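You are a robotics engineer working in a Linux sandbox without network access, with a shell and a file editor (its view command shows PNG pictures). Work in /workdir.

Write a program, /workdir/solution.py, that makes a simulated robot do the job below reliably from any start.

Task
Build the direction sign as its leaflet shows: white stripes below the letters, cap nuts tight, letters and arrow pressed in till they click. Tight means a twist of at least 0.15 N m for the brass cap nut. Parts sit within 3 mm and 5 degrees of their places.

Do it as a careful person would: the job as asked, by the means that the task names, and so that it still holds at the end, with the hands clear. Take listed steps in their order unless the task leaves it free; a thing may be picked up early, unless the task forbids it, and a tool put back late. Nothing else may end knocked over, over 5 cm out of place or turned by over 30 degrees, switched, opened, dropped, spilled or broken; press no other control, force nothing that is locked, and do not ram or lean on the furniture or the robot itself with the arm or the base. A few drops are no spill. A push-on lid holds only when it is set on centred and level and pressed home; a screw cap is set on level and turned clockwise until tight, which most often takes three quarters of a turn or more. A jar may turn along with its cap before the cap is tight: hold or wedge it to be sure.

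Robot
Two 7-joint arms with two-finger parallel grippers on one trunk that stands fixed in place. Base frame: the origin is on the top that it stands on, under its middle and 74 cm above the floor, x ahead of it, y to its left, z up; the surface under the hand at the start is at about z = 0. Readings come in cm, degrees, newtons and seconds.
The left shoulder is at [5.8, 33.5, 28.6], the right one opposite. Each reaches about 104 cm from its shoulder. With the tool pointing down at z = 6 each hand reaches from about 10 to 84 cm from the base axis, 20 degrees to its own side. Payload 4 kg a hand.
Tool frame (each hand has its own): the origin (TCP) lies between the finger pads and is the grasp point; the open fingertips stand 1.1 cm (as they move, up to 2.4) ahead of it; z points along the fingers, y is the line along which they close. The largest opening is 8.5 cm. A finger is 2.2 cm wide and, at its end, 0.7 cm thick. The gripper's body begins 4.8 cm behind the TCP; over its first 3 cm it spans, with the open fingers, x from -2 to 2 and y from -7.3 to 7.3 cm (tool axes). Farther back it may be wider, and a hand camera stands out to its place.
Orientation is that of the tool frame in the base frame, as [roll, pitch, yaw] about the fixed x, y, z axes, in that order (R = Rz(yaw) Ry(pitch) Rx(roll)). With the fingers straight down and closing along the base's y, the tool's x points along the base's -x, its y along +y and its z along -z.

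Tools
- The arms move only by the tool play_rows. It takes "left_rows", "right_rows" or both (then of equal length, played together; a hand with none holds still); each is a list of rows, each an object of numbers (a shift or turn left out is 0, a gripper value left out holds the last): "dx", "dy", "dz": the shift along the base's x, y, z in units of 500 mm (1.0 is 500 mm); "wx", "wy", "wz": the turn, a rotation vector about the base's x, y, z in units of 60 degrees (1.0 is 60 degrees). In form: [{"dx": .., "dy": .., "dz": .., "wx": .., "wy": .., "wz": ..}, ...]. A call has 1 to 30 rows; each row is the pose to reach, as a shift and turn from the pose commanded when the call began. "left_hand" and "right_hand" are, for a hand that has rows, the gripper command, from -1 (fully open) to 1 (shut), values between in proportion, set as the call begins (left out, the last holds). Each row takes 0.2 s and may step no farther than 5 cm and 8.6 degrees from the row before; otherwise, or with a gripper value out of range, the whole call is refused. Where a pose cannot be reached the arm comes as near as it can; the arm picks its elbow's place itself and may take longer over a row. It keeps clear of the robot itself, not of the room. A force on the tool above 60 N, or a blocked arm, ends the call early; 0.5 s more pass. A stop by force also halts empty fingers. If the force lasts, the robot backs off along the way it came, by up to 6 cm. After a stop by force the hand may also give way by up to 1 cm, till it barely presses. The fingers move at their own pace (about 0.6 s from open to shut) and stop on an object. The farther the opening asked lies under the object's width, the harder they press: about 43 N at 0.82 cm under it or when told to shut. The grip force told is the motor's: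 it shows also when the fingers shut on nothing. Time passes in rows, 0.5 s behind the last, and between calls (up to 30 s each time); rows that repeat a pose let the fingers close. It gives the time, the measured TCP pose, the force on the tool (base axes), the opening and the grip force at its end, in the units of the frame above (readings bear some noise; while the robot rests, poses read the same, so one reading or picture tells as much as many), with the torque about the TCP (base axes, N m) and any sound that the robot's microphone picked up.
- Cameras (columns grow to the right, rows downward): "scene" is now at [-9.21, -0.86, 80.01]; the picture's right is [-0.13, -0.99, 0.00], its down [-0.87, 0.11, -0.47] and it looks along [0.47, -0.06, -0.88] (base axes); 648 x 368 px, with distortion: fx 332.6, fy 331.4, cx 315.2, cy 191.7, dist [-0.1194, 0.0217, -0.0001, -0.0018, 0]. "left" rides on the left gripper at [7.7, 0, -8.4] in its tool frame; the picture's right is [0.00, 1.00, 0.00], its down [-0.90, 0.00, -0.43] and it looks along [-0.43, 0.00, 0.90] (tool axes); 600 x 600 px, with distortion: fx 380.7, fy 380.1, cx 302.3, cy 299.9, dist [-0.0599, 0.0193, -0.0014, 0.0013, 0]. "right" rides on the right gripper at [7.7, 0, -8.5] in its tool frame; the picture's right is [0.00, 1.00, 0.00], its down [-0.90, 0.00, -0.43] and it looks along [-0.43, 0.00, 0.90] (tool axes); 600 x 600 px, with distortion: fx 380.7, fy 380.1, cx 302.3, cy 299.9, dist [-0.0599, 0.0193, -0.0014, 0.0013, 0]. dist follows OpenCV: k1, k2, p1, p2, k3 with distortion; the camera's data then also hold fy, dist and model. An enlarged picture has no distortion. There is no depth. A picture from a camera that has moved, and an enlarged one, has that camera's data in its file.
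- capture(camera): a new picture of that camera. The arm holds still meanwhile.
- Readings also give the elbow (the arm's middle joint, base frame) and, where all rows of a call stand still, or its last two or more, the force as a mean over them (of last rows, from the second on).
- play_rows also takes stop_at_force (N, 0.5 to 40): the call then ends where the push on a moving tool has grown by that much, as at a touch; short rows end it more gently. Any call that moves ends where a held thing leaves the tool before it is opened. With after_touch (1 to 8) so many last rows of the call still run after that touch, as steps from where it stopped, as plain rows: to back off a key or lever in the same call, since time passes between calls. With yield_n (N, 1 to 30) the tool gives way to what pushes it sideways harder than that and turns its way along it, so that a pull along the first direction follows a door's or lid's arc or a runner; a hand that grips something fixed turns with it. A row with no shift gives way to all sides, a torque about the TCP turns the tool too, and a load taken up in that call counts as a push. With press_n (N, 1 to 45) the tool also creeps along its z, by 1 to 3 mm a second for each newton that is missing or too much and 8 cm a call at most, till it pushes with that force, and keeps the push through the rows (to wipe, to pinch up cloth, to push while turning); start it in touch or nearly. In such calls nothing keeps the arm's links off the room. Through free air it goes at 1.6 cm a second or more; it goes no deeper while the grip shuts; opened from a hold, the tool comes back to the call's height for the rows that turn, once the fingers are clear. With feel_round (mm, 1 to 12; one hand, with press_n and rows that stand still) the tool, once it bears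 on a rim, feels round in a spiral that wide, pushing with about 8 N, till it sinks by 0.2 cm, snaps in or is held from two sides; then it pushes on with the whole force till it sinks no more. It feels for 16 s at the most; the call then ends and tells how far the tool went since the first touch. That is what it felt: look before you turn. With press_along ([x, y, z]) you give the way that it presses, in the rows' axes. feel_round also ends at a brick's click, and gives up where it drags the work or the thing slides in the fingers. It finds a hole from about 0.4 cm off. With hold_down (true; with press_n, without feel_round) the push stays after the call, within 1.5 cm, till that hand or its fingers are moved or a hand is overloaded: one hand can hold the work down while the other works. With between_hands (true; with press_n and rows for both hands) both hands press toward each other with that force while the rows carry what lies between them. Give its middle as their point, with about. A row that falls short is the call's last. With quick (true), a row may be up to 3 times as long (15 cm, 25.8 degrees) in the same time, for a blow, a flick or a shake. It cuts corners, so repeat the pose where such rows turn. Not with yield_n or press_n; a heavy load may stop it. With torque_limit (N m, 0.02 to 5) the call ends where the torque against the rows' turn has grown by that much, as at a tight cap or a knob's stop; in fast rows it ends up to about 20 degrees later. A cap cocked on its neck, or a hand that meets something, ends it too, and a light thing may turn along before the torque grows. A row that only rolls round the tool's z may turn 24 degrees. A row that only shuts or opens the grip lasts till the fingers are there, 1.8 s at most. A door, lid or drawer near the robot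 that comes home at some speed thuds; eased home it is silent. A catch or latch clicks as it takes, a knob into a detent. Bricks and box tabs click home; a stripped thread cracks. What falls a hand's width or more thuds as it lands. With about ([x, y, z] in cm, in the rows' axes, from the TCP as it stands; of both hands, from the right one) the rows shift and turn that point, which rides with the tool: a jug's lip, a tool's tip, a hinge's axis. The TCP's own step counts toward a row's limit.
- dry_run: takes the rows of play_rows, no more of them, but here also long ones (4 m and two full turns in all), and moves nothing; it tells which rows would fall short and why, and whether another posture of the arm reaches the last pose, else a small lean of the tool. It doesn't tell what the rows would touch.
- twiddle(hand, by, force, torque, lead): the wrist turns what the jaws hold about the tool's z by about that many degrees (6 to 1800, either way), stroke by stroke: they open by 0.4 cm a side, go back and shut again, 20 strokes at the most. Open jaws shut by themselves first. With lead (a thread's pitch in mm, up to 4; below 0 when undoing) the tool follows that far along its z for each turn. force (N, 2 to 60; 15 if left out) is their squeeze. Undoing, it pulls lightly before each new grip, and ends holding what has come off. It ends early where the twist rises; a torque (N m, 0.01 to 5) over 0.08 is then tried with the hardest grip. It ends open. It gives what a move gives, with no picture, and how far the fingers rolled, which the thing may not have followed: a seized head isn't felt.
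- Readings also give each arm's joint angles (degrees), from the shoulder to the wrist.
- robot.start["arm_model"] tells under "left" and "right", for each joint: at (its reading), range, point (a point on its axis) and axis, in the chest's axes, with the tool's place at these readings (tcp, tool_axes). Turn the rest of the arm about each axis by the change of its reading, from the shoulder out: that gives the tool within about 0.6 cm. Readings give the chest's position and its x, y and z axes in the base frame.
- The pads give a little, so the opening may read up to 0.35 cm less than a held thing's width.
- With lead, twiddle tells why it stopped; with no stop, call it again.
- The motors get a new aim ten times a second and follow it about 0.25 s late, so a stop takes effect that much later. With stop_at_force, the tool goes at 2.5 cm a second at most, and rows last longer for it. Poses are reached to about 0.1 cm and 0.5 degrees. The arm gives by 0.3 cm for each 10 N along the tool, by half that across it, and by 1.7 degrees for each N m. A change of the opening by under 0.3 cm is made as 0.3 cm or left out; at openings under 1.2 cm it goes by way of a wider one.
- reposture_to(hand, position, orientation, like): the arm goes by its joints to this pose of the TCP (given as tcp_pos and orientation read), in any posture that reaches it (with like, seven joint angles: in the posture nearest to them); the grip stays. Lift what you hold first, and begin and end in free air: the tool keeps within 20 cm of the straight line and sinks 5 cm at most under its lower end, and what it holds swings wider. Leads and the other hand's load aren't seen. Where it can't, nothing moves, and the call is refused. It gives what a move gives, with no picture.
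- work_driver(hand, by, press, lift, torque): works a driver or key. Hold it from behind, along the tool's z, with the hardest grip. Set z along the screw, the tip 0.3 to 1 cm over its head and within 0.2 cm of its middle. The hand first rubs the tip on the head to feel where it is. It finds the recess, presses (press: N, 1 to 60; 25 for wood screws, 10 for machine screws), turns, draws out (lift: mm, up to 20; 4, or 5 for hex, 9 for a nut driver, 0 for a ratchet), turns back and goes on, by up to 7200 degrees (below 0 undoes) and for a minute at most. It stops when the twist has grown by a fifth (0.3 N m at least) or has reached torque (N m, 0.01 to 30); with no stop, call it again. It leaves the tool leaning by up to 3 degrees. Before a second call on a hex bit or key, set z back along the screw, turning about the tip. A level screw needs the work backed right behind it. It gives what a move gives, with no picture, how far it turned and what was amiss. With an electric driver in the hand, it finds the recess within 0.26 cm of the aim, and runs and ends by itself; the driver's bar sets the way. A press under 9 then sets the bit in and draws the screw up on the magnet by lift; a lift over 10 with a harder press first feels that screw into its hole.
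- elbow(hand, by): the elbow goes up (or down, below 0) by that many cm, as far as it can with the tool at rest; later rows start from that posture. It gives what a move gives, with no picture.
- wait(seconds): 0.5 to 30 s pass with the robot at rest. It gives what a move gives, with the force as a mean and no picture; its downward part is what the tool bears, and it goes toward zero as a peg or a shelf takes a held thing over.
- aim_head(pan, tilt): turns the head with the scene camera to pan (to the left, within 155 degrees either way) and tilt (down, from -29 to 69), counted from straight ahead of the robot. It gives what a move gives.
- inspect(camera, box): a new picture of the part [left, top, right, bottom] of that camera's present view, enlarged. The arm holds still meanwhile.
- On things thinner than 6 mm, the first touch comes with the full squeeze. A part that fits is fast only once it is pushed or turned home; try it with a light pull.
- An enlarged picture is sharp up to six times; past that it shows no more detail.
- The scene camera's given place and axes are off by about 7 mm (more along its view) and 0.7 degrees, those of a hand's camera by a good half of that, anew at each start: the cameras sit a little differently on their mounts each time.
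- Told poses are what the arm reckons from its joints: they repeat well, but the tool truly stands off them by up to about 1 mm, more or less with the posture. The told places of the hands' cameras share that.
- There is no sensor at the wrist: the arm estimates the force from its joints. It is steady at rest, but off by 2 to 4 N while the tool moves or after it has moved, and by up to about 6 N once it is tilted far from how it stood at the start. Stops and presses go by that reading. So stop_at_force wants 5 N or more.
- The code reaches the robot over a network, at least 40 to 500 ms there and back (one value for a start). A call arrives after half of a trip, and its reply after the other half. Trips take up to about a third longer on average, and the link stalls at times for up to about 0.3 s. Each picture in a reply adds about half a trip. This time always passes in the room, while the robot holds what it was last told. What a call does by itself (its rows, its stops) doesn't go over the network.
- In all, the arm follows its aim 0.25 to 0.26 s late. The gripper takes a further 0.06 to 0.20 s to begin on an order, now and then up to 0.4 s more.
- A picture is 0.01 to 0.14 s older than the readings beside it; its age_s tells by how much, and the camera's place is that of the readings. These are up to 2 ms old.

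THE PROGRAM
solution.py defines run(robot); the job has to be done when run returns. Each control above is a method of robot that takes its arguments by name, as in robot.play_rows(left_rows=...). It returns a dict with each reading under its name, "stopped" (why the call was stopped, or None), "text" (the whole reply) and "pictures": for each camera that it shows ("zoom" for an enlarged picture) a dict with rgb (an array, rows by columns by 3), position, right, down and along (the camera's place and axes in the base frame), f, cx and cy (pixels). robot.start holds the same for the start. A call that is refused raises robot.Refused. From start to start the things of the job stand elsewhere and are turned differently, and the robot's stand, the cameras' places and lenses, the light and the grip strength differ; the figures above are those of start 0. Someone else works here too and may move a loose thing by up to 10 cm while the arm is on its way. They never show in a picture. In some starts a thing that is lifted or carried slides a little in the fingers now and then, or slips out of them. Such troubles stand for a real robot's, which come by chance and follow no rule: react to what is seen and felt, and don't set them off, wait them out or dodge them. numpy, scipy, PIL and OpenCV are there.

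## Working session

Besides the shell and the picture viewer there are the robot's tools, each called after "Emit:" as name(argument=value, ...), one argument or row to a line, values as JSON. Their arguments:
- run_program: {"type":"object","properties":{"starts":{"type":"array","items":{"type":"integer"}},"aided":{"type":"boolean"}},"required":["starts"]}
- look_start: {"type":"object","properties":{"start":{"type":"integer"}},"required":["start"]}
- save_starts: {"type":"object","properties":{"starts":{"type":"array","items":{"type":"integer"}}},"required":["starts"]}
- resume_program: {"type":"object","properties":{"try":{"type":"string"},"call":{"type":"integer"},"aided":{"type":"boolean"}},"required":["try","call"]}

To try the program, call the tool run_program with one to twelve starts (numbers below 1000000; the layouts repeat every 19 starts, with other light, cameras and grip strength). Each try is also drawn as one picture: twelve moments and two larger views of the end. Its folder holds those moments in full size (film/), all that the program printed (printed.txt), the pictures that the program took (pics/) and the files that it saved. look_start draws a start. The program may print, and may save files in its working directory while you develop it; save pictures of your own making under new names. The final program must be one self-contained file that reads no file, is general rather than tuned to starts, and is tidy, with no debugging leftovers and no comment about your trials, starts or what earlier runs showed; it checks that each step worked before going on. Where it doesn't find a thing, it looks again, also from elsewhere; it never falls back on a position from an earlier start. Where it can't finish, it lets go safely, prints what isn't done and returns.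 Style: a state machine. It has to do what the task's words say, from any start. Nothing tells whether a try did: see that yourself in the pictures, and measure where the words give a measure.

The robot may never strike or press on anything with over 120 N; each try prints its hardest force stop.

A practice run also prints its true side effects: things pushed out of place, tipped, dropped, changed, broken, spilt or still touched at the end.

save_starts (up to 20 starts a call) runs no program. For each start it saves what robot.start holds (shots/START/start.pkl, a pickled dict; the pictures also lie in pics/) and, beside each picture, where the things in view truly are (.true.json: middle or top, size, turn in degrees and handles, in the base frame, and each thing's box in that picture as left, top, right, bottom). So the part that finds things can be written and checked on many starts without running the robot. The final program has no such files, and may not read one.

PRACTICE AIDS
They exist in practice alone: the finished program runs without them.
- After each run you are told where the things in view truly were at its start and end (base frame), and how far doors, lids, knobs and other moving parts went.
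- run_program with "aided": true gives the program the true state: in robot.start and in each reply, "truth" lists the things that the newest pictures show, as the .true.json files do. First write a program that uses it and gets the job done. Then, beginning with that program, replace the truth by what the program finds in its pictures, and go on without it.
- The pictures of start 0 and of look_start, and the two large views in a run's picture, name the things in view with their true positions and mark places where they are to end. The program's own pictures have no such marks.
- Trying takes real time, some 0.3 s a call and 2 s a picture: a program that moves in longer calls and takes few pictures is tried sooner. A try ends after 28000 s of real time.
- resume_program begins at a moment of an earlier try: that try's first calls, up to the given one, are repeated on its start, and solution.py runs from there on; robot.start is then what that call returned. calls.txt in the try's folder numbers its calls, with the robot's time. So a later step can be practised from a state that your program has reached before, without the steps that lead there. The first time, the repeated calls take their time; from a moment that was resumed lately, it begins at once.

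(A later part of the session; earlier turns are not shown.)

```bash
cd /workdir && wc -l src/*.py && cat mk.sh
```

```text
    78 src/00_debug.py
    98 src/10_geometry.py
   150 src/20_arm.py
   133 src/25_pictures.py
   381 src/30_body.py
   197 src/40_shapes.py
   145 src/45_fitting.py
   186 src/50_bench.py
   317 src/55_grasps.py
    93 src/60_finding.py
   169 src/62_small.py
    97 src/64_fallen.py
   234 src/70_eyes.py
   210 src/75_watching.py
   557 src/80_job.py
  3045 total
#!/bin/bash
# ./mk.sh [exp.py]: debug build (solution.py only loads dev/run_sol.py); ./mk.sh -f: final build without the DEBUG lines
cd /workdir
cat src/[1-9]*.py src/00_debug.py > dev/sol.py
if [ "$1" = -f ]; then cat src/[1-9]*.py | grep -v '^ *DEBUG' > solution.py
else cat dev/sol.py "$@" > dev/run_sol.py; python3 -m py_compile dev/run_sol.py
echo 'exec(compile(open("/workdir/dev/run_sol.py").read(), "/workdir/dev/run_sol.py", "exec"))' > solution.py; fi
python3 -m py_compile solution.py && wc -l solution.py
```

```bash
cd /workdir && cat src/70_eyes.py src/62_small.py
```

```text
# ---------------------------------------------------------------- looking

# The furniture, from the middle of the wooden board that is screwed to the table.
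TABLE_CORNERS = ((-42.6, -93.5), (37.7, 32.0))
RESTS = {"green": (0.4, -62.0), "blue": (0.4, -71.0)}
# Yaw, tilt, distance and step aside of the views from which a hand camera is calibrated.
CALIBRATION_VIEWS = [(0, 13, 40, 0)] + [(*view, aside) for view in ((0, 13, 30), (60, -8, 26), (125, 24, 27), (10, 34, 24), (-55, -8, 28), (-120, 20, 25))
                                        for aside in (-9, 9)]
HEAD_AIMS = ((-10, 66), (-25, 60), (10, 60), (-10, 50))


class Eyes:
    """Keeps the bench and the room up to date from pictures."""

    def __init__(self, body, bench):
        self.body, self.bench, self.room = body, bench, body.room
        self.grid = self.unseen = None
        self.riddles = []       # colours and places of the patches that were not made out
        self.refuted = []       # parts that were thought to be seen, but are not there

    def wide_views(self):
        """Pictures from the head with the arms out of the way, one aim after the other."""
        for hand in HANDS:
            self.body.park(hand)
        for pan, tilt in HEAD_AIMS:
            self.body.aim_head(pan, tilt)
            yield self.body.picture("scene")

    def find_room(self):
        first = self.body.covered(copy.copy(self.body.cameras["scene"].first))
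        for picture in itertools.chain([first], self.wide_views()):
            board = find_large("board", picture, Room(), (-5, -90), (80, 80))
            if board is not None:
                self.set_board(board)
                self.room.leaflet = find_leaflet(picture, self.room)
                if self.room.leaflet is not None:
                    return
        raise Trouble("the wooden board and the leaflet were not found")

    def set_board(self, frame):
        self.room.table = tuple(frame[:2, 3] + corner for corner in TABLE_CORNERS)
        self.bench.fixtures = [Part("board", frame)] + [Part("rest", shift(*frame[:2, 3] + place)) for place in RESTS.values()]

    def find_plate(self):
        slats = [part.kind for part in self.bench.built if part.kind in ROW_ACROSS]
        for picture in self.wide_views():
            frame = find_large("plate", picture, self.room, *self.room.table, slats)
            if frame is not None:
                self.set_plate(frame)
                return
        raise Trouble("the backplate was not found")

    def set_plate(self, frame):
        """The plate looks the same both ways round: it keeps the way that it had, or is read from the robot's side."""
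        way = self.bench.plate.frame[:3, 0] if self.bench.plate else (0.2, -1, 0)
        level = shift(*frame[:2, 3]) @ spin(z=heading(frame))
        self.bench.plate = Part("plate", level if level[:3, 0] @ way > 0 else level @ spin(z=180))

    def set_slats(self, picture, low, high):
        """Finds the loose slats anew that a picture shows between two corners. The head sees them only roughly."""
        for colour in ROW_ACROSS:
            frame = find_large(colour, picture, self.room, low, high) if self.bench.free_seats(colour) else None
            if frame is None or picture.camera.name == "scene" and any(
                    angle_between(known.frame[:3, 3] - picture.eye, frame[:3, 3] - picture.eye) < 1 for known in self.bench.of_kind(colour)):
                continue
            ray, sunk = frame[:3, 3] - picture.eye, min(frame[2, 3], 0)
            self.bench.loose = [part for part in self.bench.loose if part.kind != colour] + [Part(colour, pose(-sunk * ray / ray[2]) @ frame)]

    def hand_view(self, hand, point, away, yaws, tilts, aside=0.0):
        """Goes to the first of the viewpoints that the hand reaches with ease; tells whether there was one."""
        options = []
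        for yaw, tilt in itertools.product(yaws, tilts):
            tool = self.body.viewpoint(hand, point, away, yaw, tilt) @ shift(y=aside)
            posture, cost = self.body.reach(hand, [tool], TRAVEL_FLOOR)
            view = posture is not None and self.body.foreseen(hand, tool, posture)
            if view and view.shows(point[None]).all() and view.shows(0.75 * point[None] + 0.25 * view.eye, grow=2).all():
                options.append((cost + 0.05 * len(options), hand, tool))
                if cost < 1 and self.go_to_any(options[-1:]):
                    return True
        return self.go_to_any(options) is not None

    def go_to_any(self, options):
        """Takes a hand to the cheapest of some poses that it finds a way to; returns that hand, or None."""
        for _, hand, tool in sorted(options, key=lambda option: option[0])[:4]:
            with contextlib.suppress(NoWay):
                self.body.travel(hand, tool)
                return hand
        return None

    def calibrate(self, hand, kinds, middle):
        """Finds the hand camera's true place from views of large things from several sides; returns those things."""
        camera = self.body.cameras[hand]
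        outward = math.degrees(math.atan2(*(middle - self.body.arms[hand].shoulder)[1::-1]))
        for _ in range(3):
            pictures = []
            for yaw, tilt, away, aside in CALIBRATION_VIEWS:
                yaws, tilts = outward + yaw * np.array([1, 0.8, 0.6, 0.4]), (tilt, (tilt + 13) / 2, 13)
                if self.hand_view(hand, middle, away, yaws, tilts, aside):
                    pictures.append(self.body.picture(hand))
            camera.correction, camera.offsets = np.eye(4), np.zeros(7)
            parts = [Part(kind, find_large(kind, first, self.room, middle[:2] - 32, middle[:2] + 32)) for kind in kinds for first in pictures[:1]]
            parts = [part for part in parts if part.frame is not None]
            if not parts:
                continue
            levels = [shift(*part.frame[:2, 3], REST_TOP * (part.kind in RESTS)) @ spin(z=heading(part.frame)) for part in parts]
            frames = adjust([(part.shape, level, np.array(ON_LEVEL)) for part, level in zip(parts, levels)], pictures,
                            (0.8, 0.6, 0.4, 0.3, 0.2, 0.13, 0.08, 0.05, 0.04, 0.03), camera)
            parts = [Part(part.kind, frame) for part, frame in zip(parts, frames)]
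            shares = [max(support(part.shape, part.frame, [picture]) for part in parts) for picture in pictures]
            DEBUG("calibrated", hand, twist_between(np.eye(4), camera.correction), camera.offsets.round(2), [part.frame[:3, 3].round(2).tolist() for part in parts], np.round(shares, 2))
            if len(pictures) >= 7 and min(shares) > 0.4:
                return parts
            middle = np.mean([part.middle for part in parts], axis=0)
        raise Trouble(f"the {hand} camera could not be calibrated")

    def calibrate_head(self, anchors):
        """Finds the head camera's true place from large things whose poses the hand cameras have given."""
        camera, wide = self.body.cameras["scene"], next(self.wide_views())
        camera.correction = np.eye(4)
        points, pixels = [], []
        for part in anchors:
            seen = find_large(part.kind, wide, self.room, part.middle[:2] - 22, part.middle[:2] + 22)
            if seen is not None and distance(seen, part.frame) < 6:
                corners = part.shape.corners[part.shape.corners[:, 2] > 0]
                points.append(apply(part.frame, corners))
                pixels.append(wide.project(apply(seen if seen[:3, 0] @ part.frame[:3, 0] > 0 else seen @ spin(z=180), corners)))

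        def misfit(twist):
            camera.correction = twisted(np.eye(4), twist)
            return np.concatenate([twist / 0.7] + [(wide.project(known) - shown).ravel() for known, shown in zip(points, pixels)])

        misfit(least_squares(misfit, np.zeros(6), loss="soft_l1").x)
        DEBUG("head", len(points), twist_between(np.eye(4), camera.correction), np.abs(misfit(twist_between(np.eye(4), camera.correction))[6:]).max(initial=0).round(2))

    def tiles(self):
        """Enlarged pictures from the head that cover the table."""
        wide = next(self.wide_views())
        pixels = wide.project(self.grid)
        size = np.array(wide.rgb.shape[1::-1])
        pixels = pixels[wide.shows(self.grid)]
        low, high, tile = np.maximum(pixels.min(axis=0) - 8, 0), np.minimum(pixels.max(axis=0) + 8, size), size // 3
        counts = np.ceil((high - low - 32) / (tile - 32)).astype(int)
        corners = itertools.product(*(np.linspace(low[k], high[k] - tile[k], counts[k]) for k in (0, 1)))
        return [self.body.picture("scene", (*corner, *(corner + tile))) for corner in map(np.array, corners)
                if (box_gap(pixels, corner + 10, corner + tile - 10) < 0).any()]

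    def set_up(self):
        """Finds the room, calibrates the cameras and finds the parts."""
        self.find_room()
        board, = self.calibrate("left", ["board"], self.bench.fixtures[0].middle)
        self.set_board(board.frame)
        self.bench.loose = self.calibrate("right", list(RESTS), board.middle + (*np.mean(list(RESTS.values()), axis=0), 0))
        self.calibrate_head([board] + self.bench.loose)
        x, y = np.meshgrid(*(np.arange(low + 2, high - 1, 2.0) for low, high in zip(*self.room.table)))
        grid = np.c_[x.ravel(), y.ravel(), np.ones(x.size)]
        near = np.min([np.linalg.norm(grid[:, :2] - arm.shoulder[:2], axis=1) for arm in self.body.arms.values()], axis=0)
        self.grid = grid[(near < 80) & (near > 5) & (np.linalg.norm(grid[:, :2], axis=1) > 5) & (self.room.gap(grid) > -1)]
        self.survey()

    def survey(self):
        """Looks over the whole table from the head."""
        self.find_plate()
        wide = next(self.wide_views())
        wide.cover = []
        leaflet = find_leaflet(wide, self.room)
        self.room.leaflet = self.room.leaflet if leaflet is None else leaflet
        self.set_slats(self.body.covered(wide), *self.room.table)
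        self.unseen = np.ones(len(self.grid), bool)
        done = []
        for picture in self.tiles():
            done += self.update(picture, keep=done)

    def update(self, picture, middle=None, radius=40.0, keep=(), expected=None):
        """Finds the small parts anew that a picture shows in full, round a point; returns them."""
        shown = self.grid[picture.shows(self.grid)]
        if middle is not None:
            shown = shown[np.abs(shown - middle)[:, :2].max(axis=1) < radius]
        if len(shown) < 4:
            return []
        low, high = shown[:, :2].min(axis=0) - 3, shown[:, :2].max(axis=0) + 3
        ring = np.pad(circle(1, corners=10), ((0, 0), (0, 1)))

        def in_view(points, margin):
            round_about = (points[:, None] + margin * ring).reshape(-1, 3)
            clear = picture.shows(round_about, grow=0.5) & (box_gap(round_about[:, :2], low, high) < 0)
            return clear.reshape(len(points), -1).all(axis=1)

        self.bench.loose = [part for part in self.bench.loose if part.kind not in KIT or part in keep
                            or not in_view(part.middle[None], part.shape.radius + 0.8)[0]]
        spotter = Spotter(picture, self.bench, self.room, low, high)
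        found = [part for part in spotter.parts(self.bench.wanted(), expected) if part.worth > SURE or not any(
            other.kind == part.kind and np.linalg.norm(other.middle - part.middle) < 3 for other in self.refuted)]
        self.riddles = [riddle for riddle in self.riddles if not in_view(riddle[1][None], 3.0)[0]] + spotter.riddles
        self.bench.loose += found
        self.unseen &= ~in_view(self.grid, 3.0)
        DEBUG("seen", picture.camera.name, *[(part.kind, part.middle.round(1).tolist(), round(part.worth, 2)) for part in found])
        return found

    def riddles_round(self, point, kind, radius=math.inf):
        """The places near a point where a part of a kind may lie that was not made out, well apart, the nearest first."""
        chosen = []
        for colour, place in sorted(self.riddles, key=lambda riddle: np.linalg.norm(riddle[1] - point)):
            if (kind in KIT and colour == colour_of(kind) and np.linalg.norm((place - point)[:2]) < radius
                    and all(np.linalg.norm(place - other) > 6 for other in chosen)):
                chosen.append(place)
        return chosen

    def search(self, kind):
        """Looks with the hand cameras at the unseen places until a part of the kind is found."""
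        for _ in range(40):
            if self.bench.of_kind(kind) or not self.unseen.any():
                break
            cells = self.grid[self.unseen]
            weights = np.exp(-0.5 * (np.linalg.norm(cells - self.bench.plate.middle, axis=1) / 30) ** 2)
            crowd = np.exp(-0.5 * np.sum((cells[:, None] - cells) ** 2, axis=2) / 3 ** 2) @ weights
            target = cells[crowd.argmax()]
            options = []
            for hand, yaw, tilt in itertools.product(HANDS, range(0, 360, 45), (13, -15, 35)):
                tool = self.body.viewpoint(hand, target, 32, yaw, tilt)
                posture, cost = self.body.reach(hand, [tool], TRAVEL_FLOOR)
                if posture is not None:
                    shown = self.body.foreseen(hand, tool, posture).shows(cells, grow=2.5)
                    shown &= np.linalg.norm(cells - target, axis=1) < 20
                    cost += np.abs(posture - self.body.posture(hand)).max() / 100
                    options += [(-weights[shown].sum() / (6 + cost), hand, tool)] * bool(shown[crowd.argmax()])
            hand = self.go_to_any(options)
            if hand:
                picture = self.body.picture(hand)
                if kind in ROW_ACROSS:
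                    self.set_slats(picture, target[:2] - 35, target[:2] + 35)
                self.update(picture, target, 26, keep=list(self.bench.loose))
            self.unseen &= np.linalg.norm(self.grid - target, axis=1) > 4
        return self.bench.of_kind(kind)

# ---------------------------------------------------------------- finding the small parts

def colour_of(kind):
    return "brass" if kind == "nut" else "white"


def resting_places(part, frame, eye, bench):
    """The poses along the line of sight in which a part rests on the table, on a thing or with its pins in a thing."""
    ray = unit(apply(frame, part.shape.middle) - eye)
    points = apply(frame, part.shape.edges[:, :3])
    steps = -points[:, 2].min() / ray[2] - np.arange(0, 7, 0.1)
    gaps = bench.gap(points + steps[:, None, None] * ray, part, 0.5)
    rests = [steps[0]] * bool(gaps[0].min() > -0.45)
    upright = part.kind in LETTERS and frame[2, 2] > 0.99
    for bearing in (gaps, gaps[:, :len(part.shape.prisms[0].edges)])[:1 + upright]:
        touching = np.flatnonzero(bearing[:-1].min(axis=1) < 0)
        if len(touching) and (touching[-1] > 3 or not rests):
            rests.append(steps[touching[-1]] - 0.05)
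    return [pose(ray * step) @ frame for step in rests]


def stable_near(kind, frame):
    """The stable poses, with the middle in the same place, that a part's pose is not far from."""
    middle, poses = apply(frame, SHAPES[kind].middle), []
    for way in LYING[kind][0] + LYING[kind][2]:
        up = frame[:3, :3] @ way[2, :3]
        if angle_between(up, UP) < 35:
            poses.append(pose(middle) @ spin(*unit(np.cross(up, UP)) * angle_between(up, UP)) @ pose(-middle) @ frame)
    return poses


class Spotter:
    """Looks for small parts in one picture."""

    def __init__(self, picture, bench, room, low, high):
        self.picture, self.bench = picture, bench
        self.riddles = []       # colours and middles of the patches that no part explains well
        self.plan = plan = Plan(picture, low, high, 1.0, 8)
        self.open = plan.visible & room.on_table(plan.cells, -2)
        outside = plan.refined(picture.inside(picture.project(plan.coarse), 4)) < 0.6
        self.border = cv2.dilate(outside.astype(np.uint8), np.ones((7, 7)), borderValue=1) > 0
        dark = ~plan.clear_of([(part.shape, part.frame) for part in bench.loose if part.kind in ROW_ACROSS] + bench.sign(), 0.3)
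        table = table_cells(plan, room, ~dark)
        if table.sum() < 200:
            self.open[:] = False
            table = ~self.open
        colours = plan.unlike(table)
        white = likeness("white", *colours) * np.where(dark, ramp(colours[2], -0.35, -0.1), 1)
        brass = cv2.morphologyEx(likeness("nut", *colours), cv2.MORPH_CLOSE, np.ones((9, 9)))
        self.evidence = {"white": white.astype(np.float32), "brass": brass.astype(np.float32)}
        for part in bench.loose + bench.fitted() + bench.studs():
            if part.kind in ROW_ACROSS:
                self.explain(SHAPES["stripe"], part.frame)
            else:
                self.explain(part.shape, part.frame)

    def outline(self, shape, frame, top=False):
        """The cells that a part covers, or its upper faces alone, as a small mask and the place of its corner."""
        points = shape.skin[shape.gap(shape.skin + 0.2 * frame[2, :3]) > 0.03] if top else shape.skin
        pixels = np.round(self.plan.pixels(apply(frame, points))).astype(int)
        corner = pixels.min(axis=0) - 1
        mask = np.zeros(pixels.max(axis=0)[::-1] - corner[::-1] + 2, np.uint8)
        mask[pixels[:, 1] - corner[1], pixels[:, 0] - corner[0]] = 1
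        return cv2.morphologyEx(mask, cv2.MORPH_CLOSE, np.ones((3, 3)), borderValue=0), corner

    def cells(self, shape, frame, top=False):
        mask, corner = self.outline(shape, frame, top)
        return cv2.warpAffine(mask, np.float32([(1, 0, corner[0]), (0, 1, corner[1])]), self.open.shape[::-1])

    def explain(self, shape, frame):
        covered = cv2.dilate(self.cells(shape, frame), np.ones((7, 7))) > 0
        for evidence in self.evidence.values():
            evidence[covered] = np.minimum(evidence[covered], 0.45)

    def blobs(self):
        """Middles and colours of the patches that nothing explains and that show as a whole, the largest first."""
        found = []
        for colour, evidence in self.evidence.items():
            mask = cv2.morphologyEx((evidence > 0.5).astype(np.uint8), cv2.MORPH_OPEN, np.ones((4, 4)))
            count, labels, stats, middles = cv2.connectedComponentsWithStats(mask)
            for k in range(1, count):
                area = stats[k, cv2.CC_STAT_AREA] / self.plan.scale ** 2
                if 1.2 < area < 70 and self.open[labels == k].mean() > 0.6 and not self.border[labels == k].any():
                    found.append((area, colour, stats[k, :4], self.plan.places(middles[k])))
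        return sorted(found, key=lambda blob: -blob[0])

    def guesses(self, kinds, colour, box, middle, rarity):
        """Poses whose outlines match a patch, the best first."""
        left, top = np.maximum(box[:2] - 14, 0)
        window = 2 * self.evidence[colour][top:box[1] + box[3] + 14, left:box[0] + box[2] + 14] - 1
        window = cv2.copyMakeBorder(window, *[24] * 4, cv2.BORDER_CONSTANT, value=-1)
        found = []
        for kind in kinds:
            for way in LYING[kind][rarity]:
                for yaw in (0,) if kind in ROUND and not rarity else range(0, 360, 12):
                    frame = pose(middle * (1, 1, 0)) @ spin(z=yaw) @ way
                    mask, corner = self.outline(SHAPES[kind], frame, on_edge(kind, frame))
                    if mask.shape[0] <= window.shape[0] and mask.shape[1] <= window.shape[1]:
                        _, score, _, pixel = cv2.minMaxLoc(cv2.matchTemplate(window, mask.astype(np.float32), cv2.TM_CCORR))
                        moved = (np.array(pixel) + (left - 24, top - 24) - corner) / self.plan.scale
                        found.append((score, kind, shift(*moved) @ frame))
        chosen = []
        for score, kind, frame in sorted(found, key=lambda guess: -guess[0]):
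            alike = [other for name, other in chosen if name == kind]
            if len(alike) < (3, 3, 5)[rarity] and not any(np.linalg.norm(twist_between(other, same)[3:]) < 30
                                          for other in alike for same in equivalents(kind, frame)):
                chosen.append((kind, frame))
                if len(chosen) == (5, 5, 10)[rarity]:
                    break
        return chosen

    def judged(self, kind, frame, patch, leaning, weight):
        """A part fitted to the picture; its worth tells how well it explains a patch, from 0 to 1."""
        part, (area, colour) = Part(kind, frame, 0.0), patch[:2]
        reaches, eye = (0.2, 0.13, 0.08, 0.05, 0.03), self.picture.eye
        fits = [fit(part.shape, guess, [self.picture], (1, 1, 0.3, 15, 15, 30), reaches) if leaning
                else fit_lying(part.shape, guess, [self.picture], reaches) for guess in resting_places(part, frame, eye, self.bench)]
        frame, edges = max(fits, key=lambda way: way[1] - 0.03 * apply(way[0], part.shape.middle)[2], default=(frame, 0))
        part.frame = min(resting_places(part, frame, eye, self.bench), key=lambda place: distance(place, frame), default=frame)
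        filled = self.evidence[colour][(self.cells(part.shape, frame) > 0) & self.open]
        lit = self.evidence[colour][(self.cells(part.shape, frame, on_edge(kind, frame)) > 0) & self.open]
        full = min(1.0, lit.sum() / max(len(lit), 1) / (0.9 if kind in LETTERS else 0.7))
        DEBUG("   judge", kind, part.middle.round(1), round(heading(frame)), round(angle_between(frame[:3, 2], UP)), round(edges, 2), round(full, 2), np.sum(filled > .5) / 64, level=3)
        share = min(1.0, np.sum(filled > 0.5) / self.plan.scale ** 2 / area)
        points = apply(part.frame, part.shape.edges[:, :3])
        if leaning and share > 0.8 and not (self.bench.gap(points, part) < np.minimum(points[:, 2] - 0.01, 0.4)).any():
            weight *= 0.8       # there is nothing to lean on
        if edges > (0.3 if kind == "barrel" else 0.45) and full > 0.6:
            part.worth = weight * edges * full ** 2 * share
        return part

    def identify(self, kinds, patch, expected):
        """The part that explains a patch best, or None. Rarer ways to lie are tried only if the usual ones fit badly."""
        tried, best = [], None
        if expected and expected.kind in kinds and np.linalg.norm(expected.middle - patch[3]) < 2:
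            tried.append(self.judged(expected.kind, expected.frame, patch, False, 0.95))
        for rarity, weight in enumerate((1, 0.9, 0.7)):
            for kind, frame in self.guesses(kinds, *patch[1:], rarity):
                tried.append(self.judged(kind, frame, patch, rarity == 1, weight))
                if tried[-1].worth > 0.85:
                    return tried[-1]
            best = max(tried, key=lambda part: part.worth, default=None)
            if best and best.kind in LETTERS and rarity < 2:
                tried += [self.judged(best.kind, frame, patch, False, weight) for frame in stable_near(best.kind, best.frame)]
                tried.append(self.judged(best.kind, best.frame, patch, True, 0.9))
                best = max(tried, key=lambda part: part.worth)
            if best and best.worth > 0.55:
                break
        return best if best and best.worth > 0.22 else None

    def parts(self, kinds, expected=None):
        """The parts of these kinds that the picture shows, apart from the ones explained before."""
        found, hopeless = [], []
        while True:
            blobs = [blob for blob in self.blobs() if not any(np.array_equal(blob[2], box) for box in hopeless)]
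            if not blobs:
                return found
            _, colour, box, _ = blobs[0]
            DEBUG("  blob", colour, blobs[0][3].round(1), round(blobs[0][0], 1), level=2)
            best = self.identify([kind for kind in kinds if colour_of(kind) == colour], blobs[0], expected)
            DEBUG("  ->", best and (best.kind, round(best.worth, 2)), level=2)
            if not best or best.worth < SURE:
                self.riddles.append((colour, blobs[0][3]))
            if best:
                found.append(best)
                self.explain(best.shape, best.frame)
            else:
                hopeless.append(box)
```

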